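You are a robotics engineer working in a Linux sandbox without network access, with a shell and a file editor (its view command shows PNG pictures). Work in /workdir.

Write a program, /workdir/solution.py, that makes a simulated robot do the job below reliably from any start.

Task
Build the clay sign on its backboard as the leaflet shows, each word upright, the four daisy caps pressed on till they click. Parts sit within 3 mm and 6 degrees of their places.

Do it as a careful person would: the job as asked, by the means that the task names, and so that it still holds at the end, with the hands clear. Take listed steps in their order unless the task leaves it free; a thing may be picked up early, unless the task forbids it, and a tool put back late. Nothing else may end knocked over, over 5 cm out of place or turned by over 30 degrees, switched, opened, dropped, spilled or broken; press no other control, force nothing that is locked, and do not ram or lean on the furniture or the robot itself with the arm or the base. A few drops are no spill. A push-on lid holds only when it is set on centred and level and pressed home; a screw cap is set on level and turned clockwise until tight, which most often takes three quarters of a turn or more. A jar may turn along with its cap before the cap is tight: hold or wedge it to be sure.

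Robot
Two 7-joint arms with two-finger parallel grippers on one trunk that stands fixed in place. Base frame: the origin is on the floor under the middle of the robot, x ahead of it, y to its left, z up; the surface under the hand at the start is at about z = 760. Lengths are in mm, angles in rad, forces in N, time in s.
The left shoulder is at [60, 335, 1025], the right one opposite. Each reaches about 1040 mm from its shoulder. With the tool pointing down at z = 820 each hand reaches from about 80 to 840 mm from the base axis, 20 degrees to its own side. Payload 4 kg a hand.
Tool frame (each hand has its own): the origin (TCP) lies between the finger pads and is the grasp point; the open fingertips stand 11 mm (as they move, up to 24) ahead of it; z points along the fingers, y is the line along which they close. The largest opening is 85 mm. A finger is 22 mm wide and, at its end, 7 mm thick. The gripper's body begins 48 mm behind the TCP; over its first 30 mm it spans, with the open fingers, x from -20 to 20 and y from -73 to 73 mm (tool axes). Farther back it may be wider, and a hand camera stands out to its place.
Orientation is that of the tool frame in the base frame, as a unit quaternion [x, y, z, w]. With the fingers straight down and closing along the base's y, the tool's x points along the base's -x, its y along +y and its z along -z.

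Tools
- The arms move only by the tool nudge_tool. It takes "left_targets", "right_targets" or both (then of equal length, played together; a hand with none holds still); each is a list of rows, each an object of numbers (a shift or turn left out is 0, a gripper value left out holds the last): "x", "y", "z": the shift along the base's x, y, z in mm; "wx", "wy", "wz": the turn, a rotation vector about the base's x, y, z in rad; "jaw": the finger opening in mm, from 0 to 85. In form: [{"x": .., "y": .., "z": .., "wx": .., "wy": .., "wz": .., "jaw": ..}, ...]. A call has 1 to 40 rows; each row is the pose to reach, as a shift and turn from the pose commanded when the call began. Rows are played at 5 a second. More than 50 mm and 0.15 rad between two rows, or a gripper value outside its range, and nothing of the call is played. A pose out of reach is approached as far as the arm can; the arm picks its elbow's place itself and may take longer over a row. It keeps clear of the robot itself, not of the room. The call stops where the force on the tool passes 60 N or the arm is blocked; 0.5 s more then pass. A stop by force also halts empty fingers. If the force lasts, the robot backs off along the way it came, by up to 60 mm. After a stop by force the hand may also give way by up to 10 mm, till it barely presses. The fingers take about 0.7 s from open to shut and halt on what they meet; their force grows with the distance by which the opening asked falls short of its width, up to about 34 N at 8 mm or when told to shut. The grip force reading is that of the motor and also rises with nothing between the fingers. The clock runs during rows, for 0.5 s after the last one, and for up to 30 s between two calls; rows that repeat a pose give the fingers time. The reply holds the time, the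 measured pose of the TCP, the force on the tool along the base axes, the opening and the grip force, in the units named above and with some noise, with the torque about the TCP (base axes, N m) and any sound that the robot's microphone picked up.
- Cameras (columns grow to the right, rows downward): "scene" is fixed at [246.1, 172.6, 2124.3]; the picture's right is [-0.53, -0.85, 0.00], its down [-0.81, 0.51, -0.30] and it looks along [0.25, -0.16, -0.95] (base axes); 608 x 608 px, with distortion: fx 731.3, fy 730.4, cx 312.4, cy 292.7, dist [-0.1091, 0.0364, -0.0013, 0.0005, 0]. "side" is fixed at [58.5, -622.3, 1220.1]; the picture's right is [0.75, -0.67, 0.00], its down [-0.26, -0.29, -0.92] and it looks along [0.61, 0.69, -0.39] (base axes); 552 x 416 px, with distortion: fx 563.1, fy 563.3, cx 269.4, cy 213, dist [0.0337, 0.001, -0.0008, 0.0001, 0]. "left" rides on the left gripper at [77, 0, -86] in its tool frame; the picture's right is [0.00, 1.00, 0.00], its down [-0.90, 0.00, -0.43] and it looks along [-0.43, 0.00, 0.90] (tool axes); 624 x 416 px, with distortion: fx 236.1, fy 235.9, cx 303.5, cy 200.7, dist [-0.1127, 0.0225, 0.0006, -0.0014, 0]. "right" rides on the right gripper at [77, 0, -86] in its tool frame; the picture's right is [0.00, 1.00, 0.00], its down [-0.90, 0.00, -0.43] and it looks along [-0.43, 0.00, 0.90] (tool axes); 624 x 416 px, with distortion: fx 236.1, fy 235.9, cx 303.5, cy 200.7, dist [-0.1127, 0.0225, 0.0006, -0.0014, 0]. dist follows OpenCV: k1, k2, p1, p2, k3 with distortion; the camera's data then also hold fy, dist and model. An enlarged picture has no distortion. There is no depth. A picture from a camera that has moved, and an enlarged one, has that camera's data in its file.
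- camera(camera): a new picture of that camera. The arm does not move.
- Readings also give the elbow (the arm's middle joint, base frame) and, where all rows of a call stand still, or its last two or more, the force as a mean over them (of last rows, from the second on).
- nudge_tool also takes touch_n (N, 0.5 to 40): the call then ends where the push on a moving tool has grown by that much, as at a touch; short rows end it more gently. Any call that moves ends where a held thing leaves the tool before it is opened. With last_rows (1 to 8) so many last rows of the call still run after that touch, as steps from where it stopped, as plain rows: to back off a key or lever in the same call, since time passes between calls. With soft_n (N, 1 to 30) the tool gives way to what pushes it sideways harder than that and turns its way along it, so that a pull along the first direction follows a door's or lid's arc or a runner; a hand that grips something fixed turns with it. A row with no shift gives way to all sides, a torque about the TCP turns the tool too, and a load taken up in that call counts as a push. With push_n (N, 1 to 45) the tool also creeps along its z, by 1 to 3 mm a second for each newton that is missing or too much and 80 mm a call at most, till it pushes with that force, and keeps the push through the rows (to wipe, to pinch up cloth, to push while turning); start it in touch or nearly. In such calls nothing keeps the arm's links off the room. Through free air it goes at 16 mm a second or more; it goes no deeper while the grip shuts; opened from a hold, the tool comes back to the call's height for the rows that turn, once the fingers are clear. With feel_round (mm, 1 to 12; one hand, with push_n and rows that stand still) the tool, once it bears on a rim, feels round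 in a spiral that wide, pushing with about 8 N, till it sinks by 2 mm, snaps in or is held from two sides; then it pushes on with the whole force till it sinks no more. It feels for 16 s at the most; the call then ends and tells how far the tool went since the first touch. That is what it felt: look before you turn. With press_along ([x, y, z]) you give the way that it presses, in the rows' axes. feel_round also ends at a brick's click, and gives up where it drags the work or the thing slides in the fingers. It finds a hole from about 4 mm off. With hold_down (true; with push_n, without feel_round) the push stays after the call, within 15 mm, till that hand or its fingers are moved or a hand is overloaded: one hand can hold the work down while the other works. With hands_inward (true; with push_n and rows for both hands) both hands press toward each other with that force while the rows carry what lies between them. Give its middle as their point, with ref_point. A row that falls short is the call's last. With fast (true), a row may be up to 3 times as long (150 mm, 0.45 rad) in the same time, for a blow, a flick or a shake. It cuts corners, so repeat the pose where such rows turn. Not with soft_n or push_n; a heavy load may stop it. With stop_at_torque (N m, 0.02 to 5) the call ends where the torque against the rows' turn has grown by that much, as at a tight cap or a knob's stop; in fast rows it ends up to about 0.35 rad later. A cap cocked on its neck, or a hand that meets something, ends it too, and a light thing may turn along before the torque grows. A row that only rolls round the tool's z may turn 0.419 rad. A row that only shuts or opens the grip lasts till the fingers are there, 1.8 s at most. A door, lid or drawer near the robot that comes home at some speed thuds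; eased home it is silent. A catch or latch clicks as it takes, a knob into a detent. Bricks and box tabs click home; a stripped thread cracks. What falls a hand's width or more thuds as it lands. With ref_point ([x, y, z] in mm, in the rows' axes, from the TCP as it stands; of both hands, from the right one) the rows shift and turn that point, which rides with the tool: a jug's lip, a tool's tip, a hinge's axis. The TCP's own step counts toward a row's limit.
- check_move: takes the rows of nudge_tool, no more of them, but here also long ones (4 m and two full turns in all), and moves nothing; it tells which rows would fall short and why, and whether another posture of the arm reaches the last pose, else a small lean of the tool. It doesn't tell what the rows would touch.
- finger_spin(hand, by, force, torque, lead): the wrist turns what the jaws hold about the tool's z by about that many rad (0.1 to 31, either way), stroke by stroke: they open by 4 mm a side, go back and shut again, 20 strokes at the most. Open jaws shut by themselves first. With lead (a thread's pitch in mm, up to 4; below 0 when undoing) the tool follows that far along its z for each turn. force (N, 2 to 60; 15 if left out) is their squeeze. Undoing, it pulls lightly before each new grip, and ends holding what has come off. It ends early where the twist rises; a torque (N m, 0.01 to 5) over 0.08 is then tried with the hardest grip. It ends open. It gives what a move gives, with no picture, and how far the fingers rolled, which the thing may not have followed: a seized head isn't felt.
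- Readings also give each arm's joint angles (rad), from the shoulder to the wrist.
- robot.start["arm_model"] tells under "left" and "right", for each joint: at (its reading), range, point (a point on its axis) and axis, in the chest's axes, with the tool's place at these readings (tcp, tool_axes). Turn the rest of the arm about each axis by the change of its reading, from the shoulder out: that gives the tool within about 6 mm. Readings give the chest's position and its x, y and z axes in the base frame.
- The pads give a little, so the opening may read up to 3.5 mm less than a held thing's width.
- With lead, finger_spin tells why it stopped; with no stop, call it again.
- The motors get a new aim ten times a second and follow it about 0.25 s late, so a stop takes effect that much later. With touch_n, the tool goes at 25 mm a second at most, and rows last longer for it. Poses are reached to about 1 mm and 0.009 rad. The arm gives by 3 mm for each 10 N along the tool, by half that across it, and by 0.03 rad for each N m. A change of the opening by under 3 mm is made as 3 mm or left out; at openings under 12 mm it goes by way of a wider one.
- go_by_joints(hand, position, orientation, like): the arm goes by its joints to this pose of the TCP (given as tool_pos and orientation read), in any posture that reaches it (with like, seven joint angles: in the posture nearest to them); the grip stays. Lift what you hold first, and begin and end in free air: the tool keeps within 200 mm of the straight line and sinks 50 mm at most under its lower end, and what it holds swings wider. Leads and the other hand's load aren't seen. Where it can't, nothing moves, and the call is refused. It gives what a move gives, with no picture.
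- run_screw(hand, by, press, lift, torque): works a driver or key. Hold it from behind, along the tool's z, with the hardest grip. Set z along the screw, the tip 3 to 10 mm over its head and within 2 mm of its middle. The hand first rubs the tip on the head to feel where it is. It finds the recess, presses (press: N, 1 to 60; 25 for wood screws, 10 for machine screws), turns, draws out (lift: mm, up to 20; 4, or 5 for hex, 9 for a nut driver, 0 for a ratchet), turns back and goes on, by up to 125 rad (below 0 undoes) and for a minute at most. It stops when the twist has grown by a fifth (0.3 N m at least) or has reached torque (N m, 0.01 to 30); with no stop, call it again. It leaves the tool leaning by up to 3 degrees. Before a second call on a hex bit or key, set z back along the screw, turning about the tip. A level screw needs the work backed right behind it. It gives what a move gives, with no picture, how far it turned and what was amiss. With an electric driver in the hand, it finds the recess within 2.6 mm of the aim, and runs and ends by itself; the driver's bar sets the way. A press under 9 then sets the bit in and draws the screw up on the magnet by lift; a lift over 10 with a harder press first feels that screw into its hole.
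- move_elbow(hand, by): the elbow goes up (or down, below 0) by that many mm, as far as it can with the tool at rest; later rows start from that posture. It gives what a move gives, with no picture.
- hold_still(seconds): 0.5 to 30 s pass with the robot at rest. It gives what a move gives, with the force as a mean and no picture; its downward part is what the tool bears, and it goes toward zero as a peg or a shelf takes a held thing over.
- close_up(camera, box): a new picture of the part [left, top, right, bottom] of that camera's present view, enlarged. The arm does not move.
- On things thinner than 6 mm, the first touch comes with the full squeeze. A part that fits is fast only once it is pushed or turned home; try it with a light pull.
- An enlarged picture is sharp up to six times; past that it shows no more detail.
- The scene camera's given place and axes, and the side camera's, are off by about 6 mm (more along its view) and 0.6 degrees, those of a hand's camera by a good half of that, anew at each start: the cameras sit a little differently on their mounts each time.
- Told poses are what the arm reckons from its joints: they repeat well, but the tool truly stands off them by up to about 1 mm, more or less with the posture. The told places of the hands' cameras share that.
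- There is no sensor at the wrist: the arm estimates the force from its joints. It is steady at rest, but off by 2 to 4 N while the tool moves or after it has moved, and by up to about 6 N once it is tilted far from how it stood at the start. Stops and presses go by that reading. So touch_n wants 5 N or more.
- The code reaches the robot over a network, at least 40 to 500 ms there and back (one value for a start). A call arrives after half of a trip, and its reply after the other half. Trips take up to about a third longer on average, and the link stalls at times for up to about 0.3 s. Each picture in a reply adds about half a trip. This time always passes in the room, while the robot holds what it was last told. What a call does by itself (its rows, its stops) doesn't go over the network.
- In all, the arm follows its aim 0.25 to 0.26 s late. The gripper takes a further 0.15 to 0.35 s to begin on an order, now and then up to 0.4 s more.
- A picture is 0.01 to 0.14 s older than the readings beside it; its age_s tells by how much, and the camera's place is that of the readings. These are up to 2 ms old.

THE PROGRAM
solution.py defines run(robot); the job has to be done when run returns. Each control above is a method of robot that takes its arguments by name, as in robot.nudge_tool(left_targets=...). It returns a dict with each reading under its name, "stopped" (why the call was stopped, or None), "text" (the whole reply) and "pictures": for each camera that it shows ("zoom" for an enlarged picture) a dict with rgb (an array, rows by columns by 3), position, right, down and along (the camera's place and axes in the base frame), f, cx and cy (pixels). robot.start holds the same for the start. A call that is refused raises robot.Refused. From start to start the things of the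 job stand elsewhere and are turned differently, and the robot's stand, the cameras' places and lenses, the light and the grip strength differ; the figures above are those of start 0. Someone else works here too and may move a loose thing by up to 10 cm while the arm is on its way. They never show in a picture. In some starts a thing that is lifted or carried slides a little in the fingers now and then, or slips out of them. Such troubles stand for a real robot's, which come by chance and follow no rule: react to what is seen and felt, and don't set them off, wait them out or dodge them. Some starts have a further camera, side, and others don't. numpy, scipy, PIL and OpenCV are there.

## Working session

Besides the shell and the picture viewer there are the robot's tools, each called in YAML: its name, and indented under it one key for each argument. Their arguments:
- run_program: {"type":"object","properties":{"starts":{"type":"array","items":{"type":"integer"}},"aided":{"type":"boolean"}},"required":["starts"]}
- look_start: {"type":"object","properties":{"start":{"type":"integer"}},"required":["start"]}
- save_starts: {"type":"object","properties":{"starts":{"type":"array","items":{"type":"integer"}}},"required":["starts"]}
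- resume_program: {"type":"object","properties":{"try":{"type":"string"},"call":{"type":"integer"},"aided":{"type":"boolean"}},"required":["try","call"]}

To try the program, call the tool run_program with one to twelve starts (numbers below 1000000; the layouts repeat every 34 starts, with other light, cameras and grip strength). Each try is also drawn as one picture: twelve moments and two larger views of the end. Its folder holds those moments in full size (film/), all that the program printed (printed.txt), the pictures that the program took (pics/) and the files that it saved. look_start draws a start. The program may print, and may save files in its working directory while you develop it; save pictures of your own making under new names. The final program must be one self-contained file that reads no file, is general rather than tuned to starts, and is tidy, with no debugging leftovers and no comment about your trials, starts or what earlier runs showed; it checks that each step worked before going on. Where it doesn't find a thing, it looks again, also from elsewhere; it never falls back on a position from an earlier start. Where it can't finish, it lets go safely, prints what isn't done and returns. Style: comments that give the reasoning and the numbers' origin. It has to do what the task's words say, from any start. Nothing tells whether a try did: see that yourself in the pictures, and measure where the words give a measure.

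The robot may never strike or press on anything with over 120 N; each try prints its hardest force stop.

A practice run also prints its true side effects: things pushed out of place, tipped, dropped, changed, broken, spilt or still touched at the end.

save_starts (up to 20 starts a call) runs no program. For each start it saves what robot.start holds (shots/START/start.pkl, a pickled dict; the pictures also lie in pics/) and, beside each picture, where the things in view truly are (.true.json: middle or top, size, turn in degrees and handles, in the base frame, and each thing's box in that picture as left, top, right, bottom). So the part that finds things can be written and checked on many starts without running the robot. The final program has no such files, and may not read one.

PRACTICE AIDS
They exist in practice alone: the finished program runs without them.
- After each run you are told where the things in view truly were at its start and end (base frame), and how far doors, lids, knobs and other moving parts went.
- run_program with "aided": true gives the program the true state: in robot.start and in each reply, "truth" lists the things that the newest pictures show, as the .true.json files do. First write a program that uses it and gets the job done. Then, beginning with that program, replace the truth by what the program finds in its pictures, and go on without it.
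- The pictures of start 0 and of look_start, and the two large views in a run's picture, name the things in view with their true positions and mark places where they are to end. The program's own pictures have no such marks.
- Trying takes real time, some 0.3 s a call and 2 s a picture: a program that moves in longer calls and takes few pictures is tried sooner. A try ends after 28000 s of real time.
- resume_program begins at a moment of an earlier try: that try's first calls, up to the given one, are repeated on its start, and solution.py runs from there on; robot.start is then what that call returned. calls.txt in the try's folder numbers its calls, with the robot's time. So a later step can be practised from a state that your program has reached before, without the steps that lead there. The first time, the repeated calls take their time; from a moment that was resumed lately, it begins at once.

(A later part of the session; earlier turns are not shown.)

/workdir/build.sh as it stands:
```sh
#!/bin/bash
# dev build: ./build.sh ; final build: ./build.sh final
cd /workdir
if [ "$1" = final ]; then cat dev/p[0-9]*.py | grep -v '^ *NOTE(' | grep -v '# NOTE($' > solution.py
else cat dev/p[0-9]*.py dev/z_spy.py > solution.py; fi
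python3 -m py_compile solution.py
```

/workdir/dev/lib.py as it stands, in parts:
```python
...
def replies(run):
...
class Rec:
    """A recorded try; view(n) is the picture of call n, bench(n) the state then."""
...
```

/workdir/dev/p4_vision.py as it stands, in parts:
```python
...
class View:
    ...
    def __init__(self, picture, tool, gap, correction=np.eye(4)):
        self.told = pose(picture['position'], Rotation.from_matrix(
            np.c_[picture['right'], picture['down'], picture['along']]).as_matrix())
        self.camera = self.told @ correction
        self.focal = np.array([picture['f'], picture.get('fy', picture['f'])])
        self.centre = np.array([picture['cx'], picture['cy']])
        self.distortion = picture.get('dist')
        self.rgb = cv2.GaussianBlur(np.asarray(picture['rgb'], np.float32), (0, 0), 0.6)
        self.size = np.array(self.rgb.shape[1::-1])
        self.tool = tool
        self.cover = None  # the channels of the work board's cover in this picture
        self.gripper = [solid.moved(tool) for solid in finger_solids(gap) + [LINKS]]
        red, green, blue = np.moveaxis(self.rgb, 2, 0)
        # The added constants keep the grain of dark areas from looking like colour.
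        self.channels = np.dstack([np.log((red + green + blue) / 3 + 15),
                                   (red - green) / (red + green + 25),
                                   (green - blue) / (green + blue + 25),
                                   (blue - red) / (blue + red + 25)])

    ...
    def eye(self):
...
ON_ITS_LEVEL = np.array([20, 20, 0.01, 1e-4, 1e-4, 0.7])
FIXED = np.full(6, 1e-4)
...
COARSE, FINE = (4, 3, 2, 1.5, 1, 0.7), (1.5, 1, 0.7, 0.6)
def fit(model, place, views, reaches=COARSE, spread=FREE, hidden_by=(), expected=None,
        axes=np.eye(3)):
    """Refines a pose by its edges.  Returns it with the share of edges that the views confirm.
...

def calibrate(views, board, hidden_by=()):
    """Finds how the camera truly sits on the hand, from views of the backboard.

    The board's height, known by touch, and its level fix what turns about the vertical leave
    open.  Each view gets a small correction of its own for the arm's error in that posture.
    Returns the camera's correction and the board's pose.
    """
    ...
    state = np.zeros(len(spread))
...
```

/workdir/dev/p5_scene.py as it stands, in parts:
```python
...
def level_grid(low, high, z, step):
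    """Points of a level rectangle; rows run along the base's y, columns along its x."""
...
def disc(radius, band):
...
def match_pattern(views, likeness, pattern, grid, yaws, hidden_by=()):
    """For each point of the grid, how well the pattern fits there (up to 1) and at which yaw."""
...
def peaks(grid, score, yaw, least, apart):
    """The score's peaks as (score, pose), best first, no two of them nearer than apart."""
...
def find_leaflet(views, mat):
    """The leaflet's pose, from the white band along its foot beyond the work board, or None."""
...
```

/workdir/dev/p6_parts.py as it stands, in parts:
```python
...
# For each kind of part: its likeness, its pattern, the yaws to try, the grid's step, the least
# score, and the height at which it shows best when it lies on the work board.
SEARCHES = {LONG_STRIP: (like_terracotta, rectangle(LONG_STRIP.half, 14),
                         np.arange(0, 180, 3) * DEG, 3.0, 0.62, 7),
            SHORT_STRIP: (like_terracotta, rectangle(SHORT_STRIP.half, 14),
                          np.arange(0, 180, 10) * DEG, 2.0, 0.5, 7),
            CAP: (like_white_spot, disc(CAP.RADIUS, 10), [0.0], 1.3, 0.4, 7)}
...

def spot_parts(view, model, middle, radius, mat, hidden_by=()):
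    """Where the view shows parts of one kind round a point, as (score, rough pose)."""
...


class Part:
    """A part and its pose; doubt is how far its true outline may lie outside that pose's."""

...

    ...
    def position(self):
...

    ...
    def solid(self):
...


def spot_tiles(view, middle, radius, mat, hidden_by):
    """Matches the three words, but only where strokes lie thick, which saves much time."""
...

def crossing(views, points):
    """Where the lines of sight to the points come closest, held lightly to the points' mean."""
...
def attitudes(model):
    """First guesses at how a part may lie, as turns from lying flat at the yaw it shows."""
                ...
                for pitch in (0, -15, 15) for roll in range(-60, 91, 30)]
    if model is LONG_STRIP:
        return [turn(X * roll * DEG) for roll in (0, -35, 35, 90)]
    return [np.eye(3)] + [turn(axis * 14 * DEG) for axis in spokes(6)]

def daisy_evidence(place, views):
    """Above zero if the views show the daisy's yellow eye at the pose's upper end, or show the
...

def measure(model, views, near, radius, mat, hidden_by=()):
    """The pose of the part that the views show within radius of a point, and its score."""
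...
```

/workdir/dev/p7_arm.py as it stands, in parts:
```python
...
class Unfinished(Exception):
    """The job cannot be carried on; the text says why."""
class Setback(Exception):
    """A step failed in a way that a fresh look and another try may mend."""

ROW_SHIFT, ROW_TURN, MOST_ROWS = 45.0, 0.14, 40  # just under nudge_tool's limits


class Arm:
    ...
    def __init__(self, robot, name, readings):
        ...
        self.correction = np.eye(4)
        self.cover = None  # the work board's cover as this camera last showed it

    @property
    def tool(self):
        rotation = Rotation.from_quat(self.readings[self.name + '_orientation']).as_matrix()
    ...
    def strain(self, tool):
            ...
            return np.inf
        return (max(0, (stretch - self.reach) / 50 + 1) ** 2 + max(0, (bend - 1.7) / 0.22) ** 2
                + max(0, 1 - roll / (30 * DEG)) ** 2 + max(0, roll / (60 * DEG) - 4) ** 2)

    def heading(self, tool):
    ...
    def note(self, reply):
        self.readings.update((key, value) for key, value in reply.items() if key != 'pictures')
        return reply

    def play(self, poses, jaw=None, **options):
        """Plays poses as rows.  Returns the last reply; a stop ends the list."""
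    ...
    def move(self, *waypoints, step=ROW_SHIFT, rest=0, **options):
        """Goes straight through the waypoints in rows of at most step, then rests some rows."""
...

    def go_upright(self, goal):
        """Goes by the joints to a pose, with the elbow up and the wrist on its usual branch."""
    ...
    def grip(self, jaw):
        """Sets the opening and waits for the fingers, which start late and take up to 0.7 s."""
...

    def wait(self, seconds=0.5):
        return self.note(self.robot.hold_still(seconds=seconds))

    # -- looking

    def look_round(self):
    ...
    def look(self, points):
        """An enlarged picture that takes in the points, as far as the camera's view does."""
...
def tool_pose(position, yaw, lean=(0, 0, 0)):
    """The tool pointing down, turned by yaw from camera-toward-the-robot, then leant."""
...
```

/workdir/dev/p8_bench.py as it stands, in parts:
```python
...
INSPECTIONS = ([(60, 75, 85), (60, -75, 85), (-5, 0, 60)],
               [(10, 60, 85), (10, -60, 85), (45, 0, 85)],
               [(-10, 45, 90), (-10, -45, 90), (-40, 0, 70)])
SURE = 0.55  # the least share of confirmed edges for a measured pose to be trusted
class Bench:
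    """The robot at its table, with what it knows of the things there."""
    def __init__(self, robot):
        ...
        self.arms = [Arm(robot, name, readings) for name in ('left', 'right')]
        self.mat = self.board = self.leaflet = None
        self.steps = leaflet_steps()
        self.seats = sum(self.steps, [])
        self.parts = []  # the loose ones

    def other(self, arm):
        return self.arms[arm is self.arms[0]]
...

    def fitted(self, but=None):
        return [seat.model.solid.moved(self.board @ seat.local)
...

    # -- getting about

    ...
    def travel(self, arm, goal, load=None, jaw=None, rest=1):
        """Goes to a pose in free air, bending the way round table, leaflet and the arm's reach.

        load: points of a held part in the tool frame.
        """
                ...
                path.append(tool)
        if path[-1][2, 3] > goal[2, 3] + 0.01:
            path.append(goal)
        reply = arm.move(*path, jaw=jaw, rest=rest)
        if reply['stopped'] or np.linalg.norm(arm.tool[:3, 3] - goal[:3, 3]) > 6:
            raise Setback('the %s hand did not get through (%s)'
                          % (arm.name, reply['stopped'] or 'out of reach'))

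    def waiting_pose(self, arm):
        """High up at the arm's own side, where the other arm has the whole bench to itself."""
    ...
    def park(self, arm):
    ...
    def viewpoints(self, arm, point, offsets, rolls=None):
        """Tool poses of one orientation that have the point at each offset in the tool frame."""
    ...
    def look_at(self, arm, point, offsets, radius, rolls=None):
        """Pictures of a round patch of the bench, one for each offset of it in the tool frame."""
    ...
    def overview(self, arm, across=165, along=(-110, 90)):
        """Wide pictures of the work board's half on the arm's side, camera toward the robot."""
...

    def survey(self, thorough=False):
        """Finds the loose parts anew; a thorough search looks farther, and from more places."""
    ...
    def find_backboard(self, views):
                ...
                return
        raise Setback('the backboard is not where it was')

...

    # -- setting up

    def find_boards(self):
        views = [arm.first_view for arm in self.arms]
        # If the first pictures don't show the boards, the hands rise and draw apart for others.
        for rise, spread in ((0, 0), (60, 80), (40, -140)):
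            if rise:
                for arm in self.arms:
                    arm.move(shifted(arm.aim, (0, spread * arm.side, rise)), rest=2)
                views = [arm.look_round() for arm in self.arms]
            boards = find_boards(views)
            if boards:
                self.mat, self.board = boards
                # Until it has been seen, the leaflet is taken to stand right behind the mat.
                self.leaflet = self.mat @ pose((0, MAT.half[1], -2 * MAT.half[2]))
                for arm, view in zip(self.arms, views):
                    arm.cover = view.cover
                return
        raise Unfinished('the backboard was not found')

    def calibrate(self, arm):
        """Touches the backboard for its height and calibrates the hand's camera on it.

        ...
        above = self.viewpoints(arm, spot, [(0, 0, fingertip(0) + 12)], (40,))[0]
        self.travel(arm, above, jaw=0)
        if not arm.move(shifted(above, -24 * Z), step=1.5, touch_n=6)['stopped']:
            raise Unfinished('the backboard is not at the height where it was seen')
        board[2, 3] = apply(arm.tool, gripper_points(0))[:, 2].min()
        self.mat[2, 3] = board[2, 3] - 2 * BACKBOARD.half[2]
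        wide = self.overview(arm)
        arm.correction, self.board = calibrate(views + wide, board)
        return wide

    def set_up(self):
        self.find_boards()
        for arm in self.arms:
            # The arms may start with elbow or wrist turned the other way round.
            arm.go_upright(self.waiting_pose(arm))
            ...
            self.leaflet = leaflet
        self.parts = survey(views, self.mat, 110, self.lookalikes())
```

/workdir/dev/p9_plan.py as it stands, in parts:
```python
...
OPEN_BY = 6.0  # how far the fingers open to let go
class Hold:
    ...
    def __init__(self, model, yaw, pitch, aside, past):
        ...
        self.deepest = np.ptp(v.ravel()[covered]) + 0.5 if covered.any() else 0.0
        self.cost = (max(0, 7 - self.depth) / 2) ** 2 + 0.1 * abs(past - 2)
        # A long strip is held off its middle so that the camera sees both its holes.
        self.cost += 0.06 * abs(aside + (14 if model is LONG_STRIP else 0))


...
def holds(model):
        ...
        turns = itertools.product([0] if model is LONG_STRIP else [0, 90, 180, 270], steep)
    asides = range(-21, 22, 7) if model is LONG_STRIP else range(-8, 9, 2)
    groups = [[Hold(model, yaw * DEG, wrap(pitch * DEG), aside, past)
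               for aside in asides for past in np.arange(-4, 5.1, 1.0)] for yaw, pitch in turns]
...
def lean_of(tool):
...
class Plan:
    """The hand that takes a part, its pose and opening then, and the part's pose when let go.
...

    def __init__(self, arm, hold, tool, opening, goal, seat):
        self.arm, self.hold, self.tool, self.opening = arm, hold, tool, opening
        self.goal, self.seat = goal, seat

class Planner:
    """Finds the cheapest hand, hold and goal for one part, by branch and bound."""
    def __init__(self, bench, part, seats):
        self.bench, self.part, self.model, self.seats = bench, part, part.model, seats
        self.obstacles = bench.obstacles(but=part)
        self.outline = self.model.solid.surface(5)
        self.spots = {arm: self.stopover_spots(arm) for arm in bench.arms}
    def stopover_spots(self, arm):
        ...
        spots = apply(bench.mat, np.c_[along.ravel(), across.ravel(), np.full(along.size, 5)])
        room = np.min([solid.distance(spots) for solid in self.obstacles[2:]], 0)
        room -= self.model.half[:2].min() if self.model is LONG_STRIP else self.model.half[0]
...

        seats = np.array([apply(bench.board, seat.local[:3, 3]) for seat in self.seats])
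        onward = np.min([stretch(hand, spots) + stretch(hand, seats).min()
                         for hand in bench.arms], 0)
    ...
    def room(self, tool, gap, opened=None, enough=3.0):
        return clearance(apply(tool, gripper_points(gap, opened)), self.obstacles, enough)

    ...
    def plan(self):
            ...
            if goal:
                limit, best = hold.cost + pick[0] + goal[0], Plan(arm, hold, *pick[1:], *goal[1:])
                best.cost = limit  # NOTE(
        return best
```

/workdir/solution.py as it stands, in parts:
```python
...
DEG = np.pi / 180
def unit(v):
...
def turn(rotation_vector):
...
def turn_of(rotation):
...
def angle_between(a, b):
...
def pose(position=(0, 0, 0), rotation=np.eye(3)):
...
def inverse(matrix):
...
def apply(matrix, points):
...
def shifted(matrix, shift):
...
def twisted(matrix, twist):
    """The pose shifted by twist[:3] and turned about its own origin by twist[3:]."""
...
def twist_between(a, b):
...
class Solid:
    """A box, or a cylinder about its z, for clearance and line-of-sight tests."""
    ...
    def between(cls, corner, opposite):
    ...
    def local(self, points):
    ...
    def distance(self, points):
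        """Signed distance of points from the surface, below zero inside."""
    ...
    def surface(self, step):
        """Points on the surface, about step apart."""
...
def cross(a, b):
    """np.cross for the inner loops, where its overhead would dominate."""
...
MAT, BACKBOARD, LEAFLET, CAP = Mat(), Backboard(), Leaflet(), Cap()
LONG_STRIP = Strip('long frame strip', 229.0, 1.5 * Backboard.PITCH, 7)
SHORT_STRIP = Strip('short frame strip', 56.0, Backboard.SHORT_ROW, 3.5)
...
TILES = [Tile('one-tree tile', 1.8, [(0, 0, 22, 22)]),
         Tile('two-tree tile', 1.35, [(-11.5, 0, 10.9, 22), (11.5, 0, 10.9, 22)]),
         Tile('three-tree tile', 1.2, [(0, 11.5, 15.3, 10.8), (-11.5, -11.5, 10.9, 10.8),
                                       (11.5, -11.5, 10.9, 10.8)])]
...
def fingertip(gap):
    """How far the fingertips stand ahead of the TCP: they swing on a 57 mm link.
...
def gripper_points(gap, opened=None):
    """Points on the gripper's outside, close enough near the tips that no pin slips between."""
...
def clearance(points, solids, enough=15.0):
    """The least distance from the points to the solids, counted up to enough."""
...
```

```bash
cd /workdir; python3 - <<'EOF'
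p='dev/p4_vision.py'; s=open(p).read()
s=s.replace('''def calibrate(views''','''def best_fit(model, guesses, *how, **options):
    """The best of the fits that begin at each of the guesses."""
    return max((fit(model, guess, *how, **options) for guess in guesses), key=lambda pair: pair[1])


def calibrate(views''')
open(p,'w').write(s)

p='dev/p6_parts.py'; s=open(p).read()
s=s.replace("# score, and the height at which it shows best when it lies on the work board.","# score, and the height over its ground at which it shows best.")
a=s.index("def spot_parts"); b=s.index("class Part:")
s=s[:a]+'''def spot_parts(view, model, middle, radius, hidden_by):
    """Where the view shows parts of one kind round a point of their ground, as (score, pose)."""
    likeness, pattern, yaws, step, least, height = SEARCHES[model]
    reach = radius + pattern[1]
    grid = level_grid(middle - reach, middle + reach, middle[2] + height, step)
    score, yaw = match_pattern([view], likeness, pattern, grid, yaws, hidden_by)
    score *= (np.abs(grid - middle)[..., :2] < radius).all(-1)
    return peaks(grid, score, yaw, least, model.half[:2] * 2 - 2)


'''+s[b:]
a=s.index("def spot_tiles"); b=s.index("def crossing")
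s=s[:a]+'''def spot_kind(view, kind, middle, radius, hidden_by):
    """Like spot_parts, but gives (score, model, pose) and takes any tile for all three."""
    if kind not in TILES:
        return [(score, kind, place)
                for score, place in spot_parts(view, kind, middle, radius, hidden_by)]
    # Words are matched only where strokes lie thick, which saves much time.
    grid = level_grid(middle - radius, middle + radius, middle[2] + kind.THICKNESS, 1.5)
    score, yaw = match_pattern([view], like_stroke, disc(22, 16), grid, [0.0], hidden_by)
    found = []
    for _, near in peaks(grid, score, yaw, 0.1, 40):
        ground = near[:3, 3] - Z * kind.THICKNESS
        words = [(score, tile, place) for tile in TILES
                 for score, place in spot_parts(view, tile, ground, 14, hidden_by)]
        found += sorted(words, key=lambda entry: entry[0])[-1:]
    return found


def sightings(view, kind, middle, radius, supports, hidden_by):
    """Parts of one kind as (merit, part), each slid along the line of sight onto its support."""
    found = []
    for score, model, place in spot_kind(view, kind, middle, radius, hidden_by):
        ray = unit(place[:3, 3] - view.eye)
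        feet = place[:3, 3] - Z * SEARCHES[model][5] + np.outer(np.arange(-40, 40), ray / -ray[2])
        landed = np.min([solid.distance(feet) for solid in supports], 0) < 0.5
        place = pose(feet[landed.argmax()] + Z * model.half[2], place[:3, :3])
        # The steeper the view, the less an error in height shifts the place.
        found.append((score - 0.3 * ray[2], Part(model, place, 5)))
    return found


'''+s[b:]
a=s.index("def measure")
s=s[:a]+'''def measure(model, views, near, hidden_by):
    """The pose of the part that the views show about a point, and its score."""
    seen = []
    for view in views:
        found = spot_parts(view, model, near - Z * model.half[2], 26, hidden_by)
        if found:
            seen.append((view, min((place for _, place in found),
                                   key=lambda place: np.linalg.norm(place[:3, 3] - near))))
    if not seen:
        return None, 0.0
    centre = crossing([view for view, _ in seen], [place[:3, 3] for _, place in seen])
    if model in TILES:  # what was sighted is the word on its face
        centre = centre - Z * model.half[2]
    steepest = max(seen, key=lambda pair: unit(pair[0].eye - centre)[2])[1]
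    tries = [fit(model, pose(centre, steepest[:3, :3] @ attitude), views, (4, 3, 2, 1.5),
                 hidden_by=hidden_by) for attitude in attitudes(model)]
    places = [place for place, _ in sorted(tries, key=lambda pair: -pair[1])[:5]]
    if model is CAP:  # its outline is much the same either way up, so the colour decides
        places = [place if daisy_evidence(place, views) > 0
                  else place @ pose(rotation=turn(X * np.pi)) for place in places]
    elif model not in TILES:  # a strip's long edges fit as well wherever its ends are put
        places += [places[0] @ pose(X * shift) for shift in range(-20, 21, 4)]
    place, score = best_fit(model, places, views, (2, 1.5) + FINE, hidden_by=hidden_by)
    if model is CAP:  # its turn about the bore is free; a level y is the handiest
        level = unit(np.cross(Z, place[:3, 2] + 1e-6 * X))
        place[:3, :2] = np.c_[np.cross(level, place[:3, 2]), level]
    return place, score
'''
s=s.replace('''    if model is LONG_STRIP:
        return [turn(X * roll * DEG) for roll in (0, -35, 35, 90)]''','''    if model is LONG_STRIP:
        return [turn(Y * pitch * DEG) @ turn(X * roll * DEG)
                for pitch in (0, -4, 4) for roll in (0, -35, 35, 90)]''')
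open(p,'w').write(s)

p='dev/p7_arm.py'; s=open(p).read()
s=s.replace("""ROW_SHIFT, ROW_TURN, MOST_ROWS = 45.0, 0.14, 40  # just under nudge_tool's limits
""","""ROW_SHIFT, ROW_TURN, MOST_ROWS = 45.0, 0.14, 40  # just under nudge_tool's limits
TOUCH = 6.0  # N; the least that stands clear of the force estimate's drift
""")
s=s.replace("""        self.cover = None  # the work board's cover as this camera last showed it
""","""        self.cover = None  # the work board's cover as this camera last showed it
        self.heard = ''  # the sounds picked up during this arm's calls
        self.shunned = []  # poses that failed; others are preferred from then on
""")
s=s.replace("""        return (max(0, (stretch - self.reach) / 50 + 1) ** 2 + max(0, (bend - 1.7) / 0.22) ** 2
                + max(0, 1 - roll / (30 * DEG)) ** 2 + max(0, roll / (60 * DEG) - 4) ** 2)
""","""        failures = sum(np.linalg.norm(tool[:2, 3] - failed[:2, 3]) < 20
                       and np.abs(tool[:3, :3] - failed[:3, :3]).max() < 0.2
                       for failed in self.shunned)
        return (max(0, (stretch - self.reach) / 50 + 1) ** 2 + max(0, (bend - 1.7) / 0.22) ** 2
                + max(0, 1 - roll / (30 * DEG)) ** 2 + max(0, roll / (60 * DEG) - 4) ** 2
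                + 3 * failures)
""")
s=s.replace("""        self.readings.update((key, value) for key, value in reply.items() if key != 'pictures')
        return reply
""","""        self.readings.update((key, value) for key, value in reply.items() if key != 'pictures')
        self.heard += ' %s' % reply.get('heard', '')
        return reply
""")
s=s.replace('''    def go_upright(self, goal):''','''    def lower(self, goal, slowly=10.0):
        """Goes down to a pose by touch, the last stretch slowly.  Returns the height left."""
        near = shifted(goal, slowly * Z)
        if self.aim[2, 3] < near[2, 3] + 2 or not self.move(near, step=5, touch_n=TOUCH)['stopped']:
            self.move(goal, step=1.5, rest=1, touch_n=TOUCH)
        NOTE('lower', self.name, 'left', self.tool[2, 3] - goal[2, 3], self.readings['stopped'], self.force)
        return self.tool[2, 3] - goal[2, 3]

    def rise(self, height):
        self.move(shifted(self.aim, height * Z), step=12)

    def go_upright(self, goal):''')
s=s.replace('''    def wait(self, seconds=0.5):
        return self.note(self.robot.hold_still(seconds=seconds))

''','')
s=s.replace("""        self.cover = None  # the channels""","""        self.cover = None  # the channels""")
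open(p,'w').write(s)

p='dev/p8_bench.py'; s=open(p).read()
s=s.replace("""        self.parts = []  # the loose ones
""","""        self.parts = []  # the loose ones
        self.mirages = []  # sightings that a close look did not bear out
""")
a=s.index("    def fitted(self"); b=s.index("    # -- getting about")
s=s[:a]+'''    def fitted(self, but=None, kind=object):
        return [seat.model.solid.moved(self.board @ seat.local) for seat in self.seats
                if seat.filled and seat is not but and isinstance(seat.model, kind)]

    def lookalikes(self, kind=object):
        """What might be mistaken for a loose part of a kind."""
        return ([LEAFLET.solid.moved(self.leaflet)] + self.fitted(kind=kind)
                + [hanger.moved(self.board) for hanger in BACKBOARD.hangers])

    def grounds(self):
        return [Solid.between((0, -2000, self.table_z - 100), (2000, 2000, self.table_z)),
                MAT.solid.moved(self.mat)]

    def sign(self):
        return [solid.moved(self.board) for solid in BACKBOARD.solids] + self.fitted()

    def obstacles(self, but):
        """What stands on table and work board, but for one loose part."""
        # The leaflet is counted 2 mm nearer than it was seen: that is how far off it may be.
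        return ([LEAFLET.solid.moved(self.leaflet @ pose(-2 * Y))] + self.sign()
                + [part.solid for part in self.parts if part is not but])

    def on_sign(self, part):
        return (np.abs(apply(inverse(self.board), part.position)) < BACKBOARD.half + 10)[:2].all()

'''+s[b:]
s=s.replace("""        if path[-1][2, 3] > goal[2, 3] + 0.01:
            path.append(goal)
        reply = arm.move(*path, jaw=jaw, rest=rest)
        if reply['stopped'] or np.linalg.norm(arm.tool[:3, 3] - goal[:3, 3]) > 6:
            raise Setback('the %s hand did not get through (%s)'
                          % (arm.name, reply['stopped'] or 'out of reach'))
""","""        stopped = arm.move(*path, jaw=jaw, rest=rest)['stopped']
        if stopped:
            raise Setback('the %s hand was %s' % (arm.name, stopped))
        miss = twist_between(path[-1], arm.tool)
        if np.linalg.norm(miss[:3]) > 6 or np.linalg.norm(miss[3:]) > 0.05:
            arm.shunned.append(goal)
            raise Setback('the %s hand fell short' % arm.name)
""")
s=s.replace('''        """Goes to a pose in free air, bending the way round table, leaflet and the arm's reach.

        load: points of a held part in the tool frame.''','''        """Goes to a pose, or above it at cruising height, keeping off the leaflet and in reach.

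        load: points of a held part in the tool frame.''')
a=s.index("    def survey(self"); b=s.index("    # -- setting up")
s=s[:a]+'''    def close_views(self, point, radius, count=3, arm=None):
        """Pictures of a patch from close by, by the given hand or else the nearer one."""
        arms = sorted(self.arms, key=lambda other: (other is not arm,
                                                    np.linalg.norm(point - other.shoulder)))
        return next(filter(None, (self.look_at(arm, point, offsets[:count], radius)
                                  for arm in arms for offsets in INSPECTIONS)), [])

    def doubts(self, part):
        return sum(other.model is part.model and np.linalg.norm(other.position - part.position) < 15
                   for other in self.mirages)

    def list_parts(self, views, thorough=False):
        """Notes as many loose parts of each kind as are missing from the sign, the surest first.

        Large parts go first and then hide what they cover, lest a piece of one pass for a small
        one.  A thorough search looks farther round the work board, and on top of fitted parts.
        """
        self.parts, supports = [], self.grounds() + self.sign()
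        missing = [seat.model for seat in self.seats if not seat.filled]
        for kind in (LONG_STRIP, TILES[0], SHORT_STRIP, CAP):
            if not any(type(model) is type(kind) for model in missing):
                continue
            hidden_by = (self.lookalikes(type(kind) if thorough else object)
                         + [part.solid for part in self.parts])
            found = []
            for view in views:
                sight = view.camera[:3, 2]
                middle = view.eye + sight * (self.mat[2, 3] - view.eye[2]) / sight[2]
                found += sightings(view, kind, middle, 270, supports, hidden_by)
                if thorough:
                    found += sightings(view, kind, self.board[:3, 3] + 12 * Z, 150, supports,
                                       hidden_by)
            for _, part in sorted(found, key=lambda pair: (self.doubts(pair[1]), -pair[0])):
                off_mat = (np.abs(apply(inverse(self.mat), part.position)) - MAT.half)[:2].max()
                if (part.model in missing and off_mat < (260 if thorough else 130)
                        and all(other.solid.distance(part.position) > 4 for other in self.parts)):
                    missing.remove(part.model)
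                    self.parts.append(part)
        NOTE('parts', thorough, *['%s%s' % (p.model.name[:3], p.position.round()) for p in self.parts])

    def survey(self, model):
        """Finds the loose parts anew, and thoroughly if one of this kind seems to be missing."""
        arms = sorted(self.arms, key=lambda arm: arm.aim[2, 3])
        views = sum(map(self.overview, arms), [])
        self.find_backboard(views)
        self.list_parts(views)
        if (sum(part.model is model and not self.doubts(part) for part in self.parts)
                < sum(seat.model is model and not seat.filled for seat in self.seats)):
            for arm in reversed(arms):
                views += self.overview(arm, 20, (-40, 130)) + self.overview(arm, 330, (-150, 130))
            self.list_parts(views, thorough=True)

    def sight_backboard(self, views, hidden_by):
        """The backboard's pose as these views have it, or None; it lies loose and may shift."""
        board, score = fit(BACKBOARD, self.board, views, (2,) + FINE,
                           (1, 1, 0.3, 1e-3, 1e-3, 0.004), hidden_by)
        moved, moved_score = fit(BACKBOARD, self.board, views, WIDE + COARSE, ON_ITS_LEVEL,
                                 hidden_by)
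        NOTE('board', score, moved_score, twist_between(self.board, board)[[0, 1, 2, 5]] * (1, 1, 1, 57), twist_between(self.board, moved)[[0, 1, 5]] * (1, 1, 57))
        if moved_score > max(score + 0.1, SURE):
            self.board = moved
            return moved
        return board if score > 0.4 else None

    def find_backboard(self, views):
        """Checks the backboard's place in wide views, and finds it again if it was moved."""
        if self.sight_backboard(views, self.fitted()) is None:
            boards = find_boards(views)
            if boards is None:
                raise Setback('the backboard is not to be seen')
            self.board = pose((*boards[1][:2, 3], self.board[2, 3]), boards[1][:3, :3])

    def inspect(self, part):
        """Measures a roughly known part from close by."""
        model = part.model
        views = self.close_views(part.position, np.linalg.norm(model.half) + 32)
        place, score = measure(model, views, part.position, self.lookalikes(type(model)))
        NOTE('inspect', model.name, part.position, score, place is not None and (place[:3, 3], place[:3, 2]))
        if score < SURE:
            self.mirages.append(part)
            raise Setback('no %s lies where one was seen' % model.name)
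        part.place, part.doubt = place, 1.0

    def shows_seated(self, seat, views):
        """Whether the views show the seat's part in its place, a little within the task's limits."""
        target = self.board @ seat.local
        board = self.sight_backboard(views, self.fitted() + [seat.model.solid.moved(target)])
        if board is None:
            return False
        target = board @ seat.local
        place, score = fit(seat.model, target, views, COARSE, hidden_by=self.fitted(but=seat))
        miss = twist_between(target, place)
        tilt = angle_between(place[:3, 2], Z) if seat.model is CAP else np.linalg.norm(miss[3:])
        NOTE('seated', seat.name, score, miss[:3], tilt / DEG)
        return score > 0.45 and np.linalg.norm(miss[:3]) < 2.8 and tilt < 5.5 * DEG

    def check(self, seat, arm=None):
        """Looks at a seat from both sides; a doubtful answer is checked with the other hand."""
        point, radius = apply(self.board, seat.local[:3, 3]), np.linalg.norm(seat.model.half) + 40
        arm = arm or min(self.arms, key=lambda arm: np.linalg.norm(point - arm.shoulder))
        return (self.shows_seated(seat, self.close_views(point, radius, 2, arm))
                or self.shows_seated(seat, self.close_views(point, radius, 3, self.other(arm))))

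'''+s[b:]
a=s.index("    def find_boards(self)"); b=s.index("    def calibrate(self")
s=s[:a]+'''    def find_boards(self):
        """Finds work board and backboard roughly, from above the table's front edge."""
        for x, y, height in ((430, 190, 350), (400, 270, 420), (520, 170, 400)):
            if self.first_views:
                views, self.first_views = self.first_views, None
            else:
                for arm in self.arms:
                    arm.go_upright(tool_pose((x, y * arm.side, TABLE_Z + height), 0))
                views = [arm.look_round() for arm in self.arms]
            boards = find_boards(views)
            if boards:
                self.mat, self.board = boards
                # Until it has been seen, the leaflet is taken to stand right behind the mat.
                self.leaflet = self.mat @ pose((0, MAT.half[1], -2 * MAT.half[2]))
                for arm, view in zip(self.arms, views):
                    arm.cover = view.cover
                return
        raise Unfinished('the backboard was not found')

'''+s[b:]
s=s.replace("""        self.mat = self.board = self.leaflet = None
""","""        self.first_views = [arm.first_view for arm in self.arms]
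        self.mat = self.board = self.leaflet = None
""")
s=s.replace("""        self.travel(arm, above, jaw=0)
        if not arm.move(shifted(above, -24 * Z), step=1.5, touch_n=6)['stopped']:
            raise Unfinished('the backboard is not at the height where it was seen')
""","""        self.travel(arm, above, jaw=0, rest=4)
        if not 3 < arm.lower(shifted(above, -22 * Z), 20) < 18:
            raise Setback('the backboard is not at the height where it was seen')
""")
s=s.replace("""        arm.correction, self.board = calibrate(views + wide, board)
        return wide
""","""        arm.correction, self.board = calibrate(views + wide, board)
        NOTE('calibrated', arm.correction[:3, 3], turn_of(arm.correction[:3, :3]) / DEG, self.board[:3, 3], np.array([fit(BACKBOARD, self.board, [view], FINE, FIXED)[1] for view in views + wide]))
        if min(fit(BACKBOARD, self.board, [view], FINE, FIXED)[1] for view in views + wide) < 0.4:
            arm.correction = np.eye(4)
            raise Setback('the pictures of the backboard do not agree')
        return wide
""")
s=s.replace("""        self.parts = survey(views, self.mat, 110, self.lookalikes())
""","""        self.list_parts(views)

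    def clear_hands(self):
        \"\"\"Lifts both hands off the bench and sends them to their waiting poses.\"\"\"
        for arm in sorted(self.arms, key=lambda arm: arm.aim[2, 3]):
            try:
                self.park(arm)
            except Setback:
                # A move by the joints may sag by 50 mm, so it begins well above everything.
                arm.rise(max(0, TABLE_Z + 220 - arm.aim[2, 3]))
                arm.go_upright(self.waiting_pose(arm))
""")
open(p,'w').write(s)

p='dev/p9_plan.py'; s=open(p).read()
s=s.replace("""    asides = range(-21, 22, 7) if model is LONG_STRIP else range(-8, 9, 2)
""","""    asides = range(-21, 22, 7) if model is LONG_STRIP else range(-8, 9, 2)
""")
s=s.replace("""        self.cost = (max(0, 7 - self.depth) / 2) ** 2 + 0.1 * abs(past - 2)
        # A long strip is held off its middle so that the camera sees both its holes.
        self.cost += 0.06 * abs(aside + (14 if model is LONG_STRIP else 0))
""","""        self.cost = (max(0, 7 - self.depth) / 2) ** 2 + 0.1 * abs(past - 2)
        # A long strip is held a little off its middle, so that the camera sees its near end well.
        self.cost += 0.06 * abs(aside + (7 if model is LONG_STRIP else 0))
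""")
s=s.replace('''    def __init__(self, arm, hold, tool, opening, goal, seat):
        self.arm, self.hold, self.tool, self.opening = arm, hold, tool, opening
''','''    def __init__(self, part, arm, hold, tool, opening, goal, seat):
        self.part, self.arm, self.hold, self.tool, self.opening = part, arm, hold, tool, opening
''')
s=s.replace("""                limit, best = hold.cost + pick[0] + goal[0], Plan(arm, hold, *pick[1:], *goal[1:])
""","""                limit = hold.cost + pick[0] + goal[0]
                best = Plan(self.part, arm, hold, *pick[1:], *goal[1:])
""")
s=s.replace("""        self.obstacles = bench.obstacles(but=part)
""","""        self.grounds, self.obstacles = bench.grounds(), bench.obstacles(but=part)
""")
s=s.replace("self.obstacles[2:]","self.obstacles")
s=s.replace("""        return clearance(apply(tool, gripper_points(gap, opened)), self.obstacles, enough)""","""        return clearance(apply(tool, gripper_points(gap, opened)), self.grounds + self.obstacles,
                         enough)""")
s=s.replace("""for seat in self.seats])
        onward""","""for seat in self.seats or bench.seats])
        onward""")
open(p,'w').write(s)
EOF
cat > dev/p9z_job.py <<'EOF'

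# ---------------------------------------------------------------------------------------------
# Handling one part
# ---------------------------------------------------------------------------------------------

SQUEEZE = 8.0  # asking this much less than a part's width gives the full grip
MISSED = 4.0  # half the lowest pin: a part that stops higher than this has not gone in
# Spreads of a held part's pose in the tool frame: as it was gripped, and after a slide.
AS_GRIPPED, SLID = (2, 0.7, 0.6, 0.02, 0.02, 0.02), (5, 0.7, 4, 0.02, 0.2, 0.02)


def surroundings(model, place, margin):
    """Points round a part, for a picture to take in."""
    return apply(place, Solid(pose(), model.half + margin).surface(20))


def press_home(bench, arm, seat, board):
    """Presses a cap with the shut fingers, harder step by step.  Returns whether it clicked.

    The pads can't do it from the sides: the cap slides up between them.
    """
    top = apply(board, seat.local[:3, 3] + Z * (CAP.half[2] + CAP.RELIEF))
    options = [(hand, tool) for hand in (arm, bench.other(arm))
               for tool in bench.viewpoints(hand, top, [(0, 0, fingertip(0))])]
    if not options:
        return False
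    arm, tool = min(options, key=lambda option: round(lean_of(option[1]), 2))
    bench.reach(arm, tool, jaw=0, rest=6)
    arm.heard = ''
    if not -2.5 < arm.lower(shifted(tool, -3 * Z)) - 3 < MISSED:
        arm.rise(20)
        return False
    # Push fits take 5 to 45 N; a last 3 mm against the arm's give add 10 N to spare.
    for force in (15, 25, 35, 45, None):
        if clicked(arm):
            break
        if force:
            arm.play([arm.aim] * 8, push_n=force)
        else:
            arm.move(shifted(arm.aim, -3 * Z), step=1, rest=3)
        NOTE('press', force, arm.tool[2, 3] - tool[2, 3], arm.force, arm.heard.strip())
    arm.rise(30)
    return clicked(arm)


def clicked(arm):
    return 'snap' in arm.heard or 'click' in arm.heard


class Handling:
    """Carries out a plan: takes the part, and sets it on its seat or down for a new grip."""

    def __init__(self, bench, plan):
        self.bench, self.plan = bench, plan
        self.part, self.model, self.arm, self.seat = plan.part, plan.part.model, plan.arm, plan.seat
        self.held = plan.hold.place  # the part's pose in the tool frame
        self.origin = None  # the part's pose when it was taken; None while the hand is empty

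    @property
    def place(self):
        return self.arm.tool @ self.held

    @property
    def holding(self):
        """The pads give by up to 3.5 mm; empty fingers go on to the opening asked."""
        return self.origin is not None and self.arm.gap > self.plan.hold.width - 4.5

    def take(self):
        bench, arm, plan, part = self.bench, self.arm, self.plan, self.part
        bench.reach(arm, shifted(plan.tool, 20 * Z), jaw=plan.opening, rest=4)
        # A last look, since someone may have moved the part while the hand was on its way.
        view = bench.look(arm, surroundings(self.model, part.place, 12))
        place, score = fit(self.model, part.place, [view], (2, 1.5) + FINE,
                           (1, 1, 0.2, 0.01, 0.01, 0.01), bench.fitted())
        NOTE('pre-grasp', score, twist_between(part.place, place)[:3])
        if score < 0.5:
            raise Setback('the %s has been moved' % self.model.name)
        tool = shifted(plan.tool, (place[:3, 3] - part.position) * (1, 1, 0))
        left = arm.lower(tool)
        if left > 2.5:
            arm.shunned.append(tool)
            raise Setback('the fingers met something beside the %s' % self.model.name)
        if left > 1:  # the tips are on the ground, and they advance as they close
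            arm.rise(1)
        arm.grip(plan.hold.width - SQUEEZE)
        NOTE('gripped', arm.gap, plan.hold.width, arm.force)
        self.origin = tool @ plan.hold.place
        self.held = shifted(plan.hold.place, (inverse(arm.tool) @ self.origin - plan.hold.place)[:3, 3] * (1, 0, 1))
        if not self.holding or arm.gap > plan.hold.width + 2:
            arm.shunned.append(tool)
            self.let_go(plan.opening)
            raise Setback('the fingers did not close on the %s' % self.model.name)
        bench.parts.remove(part)

    def carry(self, place):
        """Brings the part above a pose, at cruising height."""
        self.bench.travel(self.arm, shifted(place, 20 * Z) @ inverse(self.held), rest=3,
                          load=apply(self.held, self.model.solid.surface(8)))
        if not self.holding:
            raise Setback('the %s slipped out' % self.model.name)

    def let_go(self, opening=None):
        self.arm.grip(opening or self.plan.hold.width + OPEN_BY)
        self.origin = None
        self.arm.rise(30)

    def set_down(self, place):
        self.carry(place)
        self.arm.lower(place @ inverse(self.held), 14)
        self.part.place, self.part.doubt = self.place, 5
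        self.let_go()
        self.bench.parts.insert(0, self.part)

    def put_back(self):
        """Returns the part to where it lay or, failing that, lowers it where it is."""
        try:
            self.set_down(self.origin)
        except Setback:
            if self.holding:
                self.arm.lower(shifted(self.arm.aim, Z * (self.bench.table_z - self.place[2, 3])))
                self.let_go()

    def sight(self):
        """Measures the held part and the backboard in one picture, so that the errors of arm
        and camera fall out between the two.  Returns the backboard's pose."""
        bench, model, tool = self.bench, self.model, self.arm.tool
        view = bench.look(self.arm, np.vstack([
            surroundings(model, self.place, 10),
            surroundings(model, bench.board @ self.seat.local, 30)]))
        place, score = fit(model, self.place, [view], COARSE, AS_GRIPPED, axes=tool[:3, :3])
        guesses = [tool @ twisted(self.held, np.array([x, 0, 1, 0, pitch * DEG, 0]))
                   for x in (-10, -5, 0, 5, 10) for pitch in (-18, -6, 0, 6, 18)]
        slid, slid_score = best_fit(model, guesses, [view], COARSE, SLID, expected=self.place,
                                    axes=tool[:3, :3])
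        NOTE('sight', score, twist_between(self.held, inverse(tool) @ place) * (1, 1, 1, 57, 57, 57), slid_score, twist_between(self.held, inverse(tool) @ slid) * (1, 1, 1, 57, 57, 57))
        if slid_score > score + 0.1:
            place, score = slid, slid_score
        if score < SURE:
            raise Setback('the %s has shifted in the fingers' % model.name)
        self.held = inverse(tool) @ place
        board = bench.sight_backboard([view], bench.fitted() + [model.solid.moved(place)])
        if board is None:
            raise Setback('the backboard is not where it was')
        return board

    def line_up(self, place):
        """Steers the part to a pose.  Commands take effect in steps of about 1 mm and 0.009 rad,
        so it may take a few to come within the 1 mm of play that the holes leave."""
        arm, ends = self.arm, np.outer((-1, 1), X * self.model.half[0])
        for _ in range(4):
            miss = np.linalg.norm((apply(self.place, ends) - apply(place, ends))[:, :2], axis=1)
            NOTE('line-up', miss)
            if miss.max() < 0.7:
                break
            arm.aim = arm.tool
            arm.move(place @ inverse(self.held), rest=1)

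    def insert(self, board, on_board):
        """One try at setting the part onto its seat.  Returns whether it went in."""
        arm, entry = self.arm, self.seat.entry
        goal = board @ on_board
        tool = goal @ inverse(self.held)
        arm.move(pose((*tool[:2, 3], arm.aim[2, 3]), tool[:3, :3]), step=10)
        if arm.lower(shifted(tool, Z * (entry + 3)), 0) > 2:
            return False
        self.line_up(shifted(goal, Z * (entry + 3)))
        left = arm.lower(shifted(arm.aim, -Z * (entry + 3)), entry + 3)
        if left > MISSED and self.holding and self.model is not LONG_STRIP:
            arm.play([arm.aim] * 2, push_n=8, feel_round=3, press_along=[0, 0, -1])
            left = arm.tool[2, 3] - tool[2, 3]
            NOTE('felt', left, arm.readings['text'].split('\n')[-1])
        return left < MISSED

    def install(self):
        bench, arm, seat = self.bench, self.arm, self.seat
        on_board = inverse(bench.board) @ self.plan.goal
        arm.heard = ''
        for _ in range(3):
            self.carry(shifted(bench.board @ on_board, Z * 10))
            board = self.sight()
            if self.insert(board, on_board):
                break
        else:
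            arm.shunned.append(self.plan.goal @ inverse(self.plan.hold.place))
            raise Setback('the %s does not go in' % seat.name)
        self.let_go()
        if self.model is CAP:
            seat.filled = clicked(arm) or press_home(bench, arm, seat, board)
        else:
            seat.filled = bench.check(seat, arm)
        if not seat.filled:
            raise Setback('the %s is not home' % seat.name)

    def carry_out(self):
        try:
            self.take()
            if self.seat:
                self.install()
            else:
                self.set_down(self.plan.goal)
        finally:
            if self.holding:
                self.put_back()


# ---------------------------------------------------------------------------------------------
# The job
# ---------------------------------------------------------------------------------------------

MOST_TURNS, MOST_SETBACKS = 70, 20  # 13 parts with a few stopovers each, and room for mishaps


def next_plan(bench, seats):
    """Picks the part to handle next, measures it and plans its move."""
    model = seats[0].model
    parts = [part for part in bench.parts if part.model is model or bench.on_sign(part)]
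    if not any(part.model is model for part in parts):
        raise Setback('no %s is in sight' % model.name)
    # What lies on the sign is in the way.  A near long strip is in the way of a far one.
    part = min(parts, key=lambda part: (bench.doubts(part), not bench.on_sign(part),
                                        part.position[0] if model is LONG_STRIP else 0))
    bench.inspect(part)
    seats = seats if part.model is model else []
    plan = Planner(bench, part, seats).plan()
    others = [other for other in bench.parts if other is not part]
    if plan is None and others:
        # Its nearest neighbour may only seem too near; if it truly is, it has to make way.
        outline = part.solid.surface(5)
        neighbour = min(others, key=lambda other: other.solid.distance(outline).min())
        bench.inspect(neighbour)
        plan = Planner(bench, part, seats).plan() or Planner(bench, neighbour, []).plan()
    if plan is None:
        bench.mirages.append(part)
        raise Setback('no hand can take the %s' % part.model.name)
    NOTE('PLAN', plan.part.model.name, plan.arm.name, 'pitch', plan.hold.pitch / DEG, 'lean', lean_of(plan.tool) / DEG, plan.hold.place[:3, 3], 'depth', plan.hold.depth, plan.seat.name if plan.seat else plan.goal[:3, 3], 'cost', plan.cost)
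    return plan


def look_over(bench):
    """Checks the finished sign in one sweep, and from close by whatever looks amiss."""
    for arm in sorted(bench.arms, key=lambda arm: arm.aim[2, 3]):
        views = bench.close_views(apply(bench.board, -X * arm.side * 60), 100, 2, arm)
        for seat in bench.seats:
            if seat.local[0, 3] * arm.side < (1 if arm.side > 0 else -1):
                seat.filled = bench.shows_seated(seat, views) or bench.check(seat)


def build(bench):
    """Fills the seats in the leaflet's order; after any setback it looks afresh and goes on."""
    setbacks, is_set_up, stale = 0, False, False
    for _ in range(MOST_TURNS):
        steps = [[seat for seat in step if not seat.filled] for step in bench.steps]
        seats = next(filter(None, steps), None)
        try:
            if not is_set_up:
                bench.set_up()
                is_set_up = True
            elif not seats:
                look_over(bench)
                if all(seat.filled for seat in bench.seats):
                    return
                raise Setback('a part has left its place')
            else:
                if stale:
                    bench.survey(seats[0].model)
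                    stale = False
                Handling(bench, next_plan(bench, seats)).carry_out()
        except Setback as setback:
            print('Setback: %s.' % setback)
            NOTE('SETBACK', setback)
            setbacks, stale = setbacks + 1, is_set_up
            if setbacks == MOST_SETBACKS:
                break
            bench.clear_hands()
    raise Unfinished('too many tries have failed')


def run(robot):
    bench = Bench(robot)
    try:
        build(bench)
    except (Unfinished, robot.Refused) as reason:
        print('Stopped: %s.' % reason)
    if bench.board is not None:
        bench.clear_hands()
    missing = [seat.name for seat in bench.seats if not seat.filled]
    print('Not done: %s.' % ', '.join(missing) if missing else 'The sign is finished.')
EOF
./build.sh && python3 -m pyflakes solution.py 2>&1 | head; cat > /tmp/t22.py <<'EOF'
import sys,re,time; sys.path.insert(0,'/workdir/dev')
from lib import *
r=Rec.__new__(Rec); r.R=replies('009_start4'); r.start=r.R[0][2]
import pickle
b=Bench(r); b.find_boards(); print(b.board[:3,3])
d=load('/workdir/runs/008_start0/shots.pkl'); vs=d['groups']['survey']; b.board=d['board']; b.mat=d['mat']; b.leaflet=find_leaflet(vs,b.mat)
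t=time.time(); b.list_parts(vs); print(time.time()-t); b.list_parts(vs,True); print(time.time()-t); b.find_backboard(vs)
for p in b.parts[:1]+b.parts[-1:]: print(Planner(b,p,[]).plan().cost)
EOF
python3 /tmp/t22.py
```

```text
python3.13: No module named pyflakes
[482.77 -40.43 781.  ]
parts False lon[740.  55. 773.] lon[692.  58. 773.] two[725. 269. 777.] thr[517. 299. 777.] one[602. 329. 777.] sho[ 458. -193.  764.] sho[ 510. -239.  773.] sho[ 578. -175.  773.] sho[ 610. -258.  764.] dai[ 509. -120.  774.] dai[ 799. -230.  765.] dai[ 632. -203.  774.] dai[ 725. -148.  774.]
13.329650402069092
parts True lon[740.  55. 773.] lon[692.  58. 773.] two[725. 269. 777.] thr[517. 299. 777.] one[602. 329. 777.] sho[ 458. -193.  764.] sho[ 510. -239.  773.] sho[ 578. -175.  773.] sho[ 610. -258.  764.] dai[ 509. -120.  774.] dai[ 799. -230.  765.] dai[ 632. -203.  774.] dai[ 725. -148.  774.]
30.086997985839844
board 0.8330829053334082 0.8033157483891935 [-0.04 -0.07 -0.9   0.13] [-0.17 -0.06  0.16]
9.014495099203758
7.047692967043079
```

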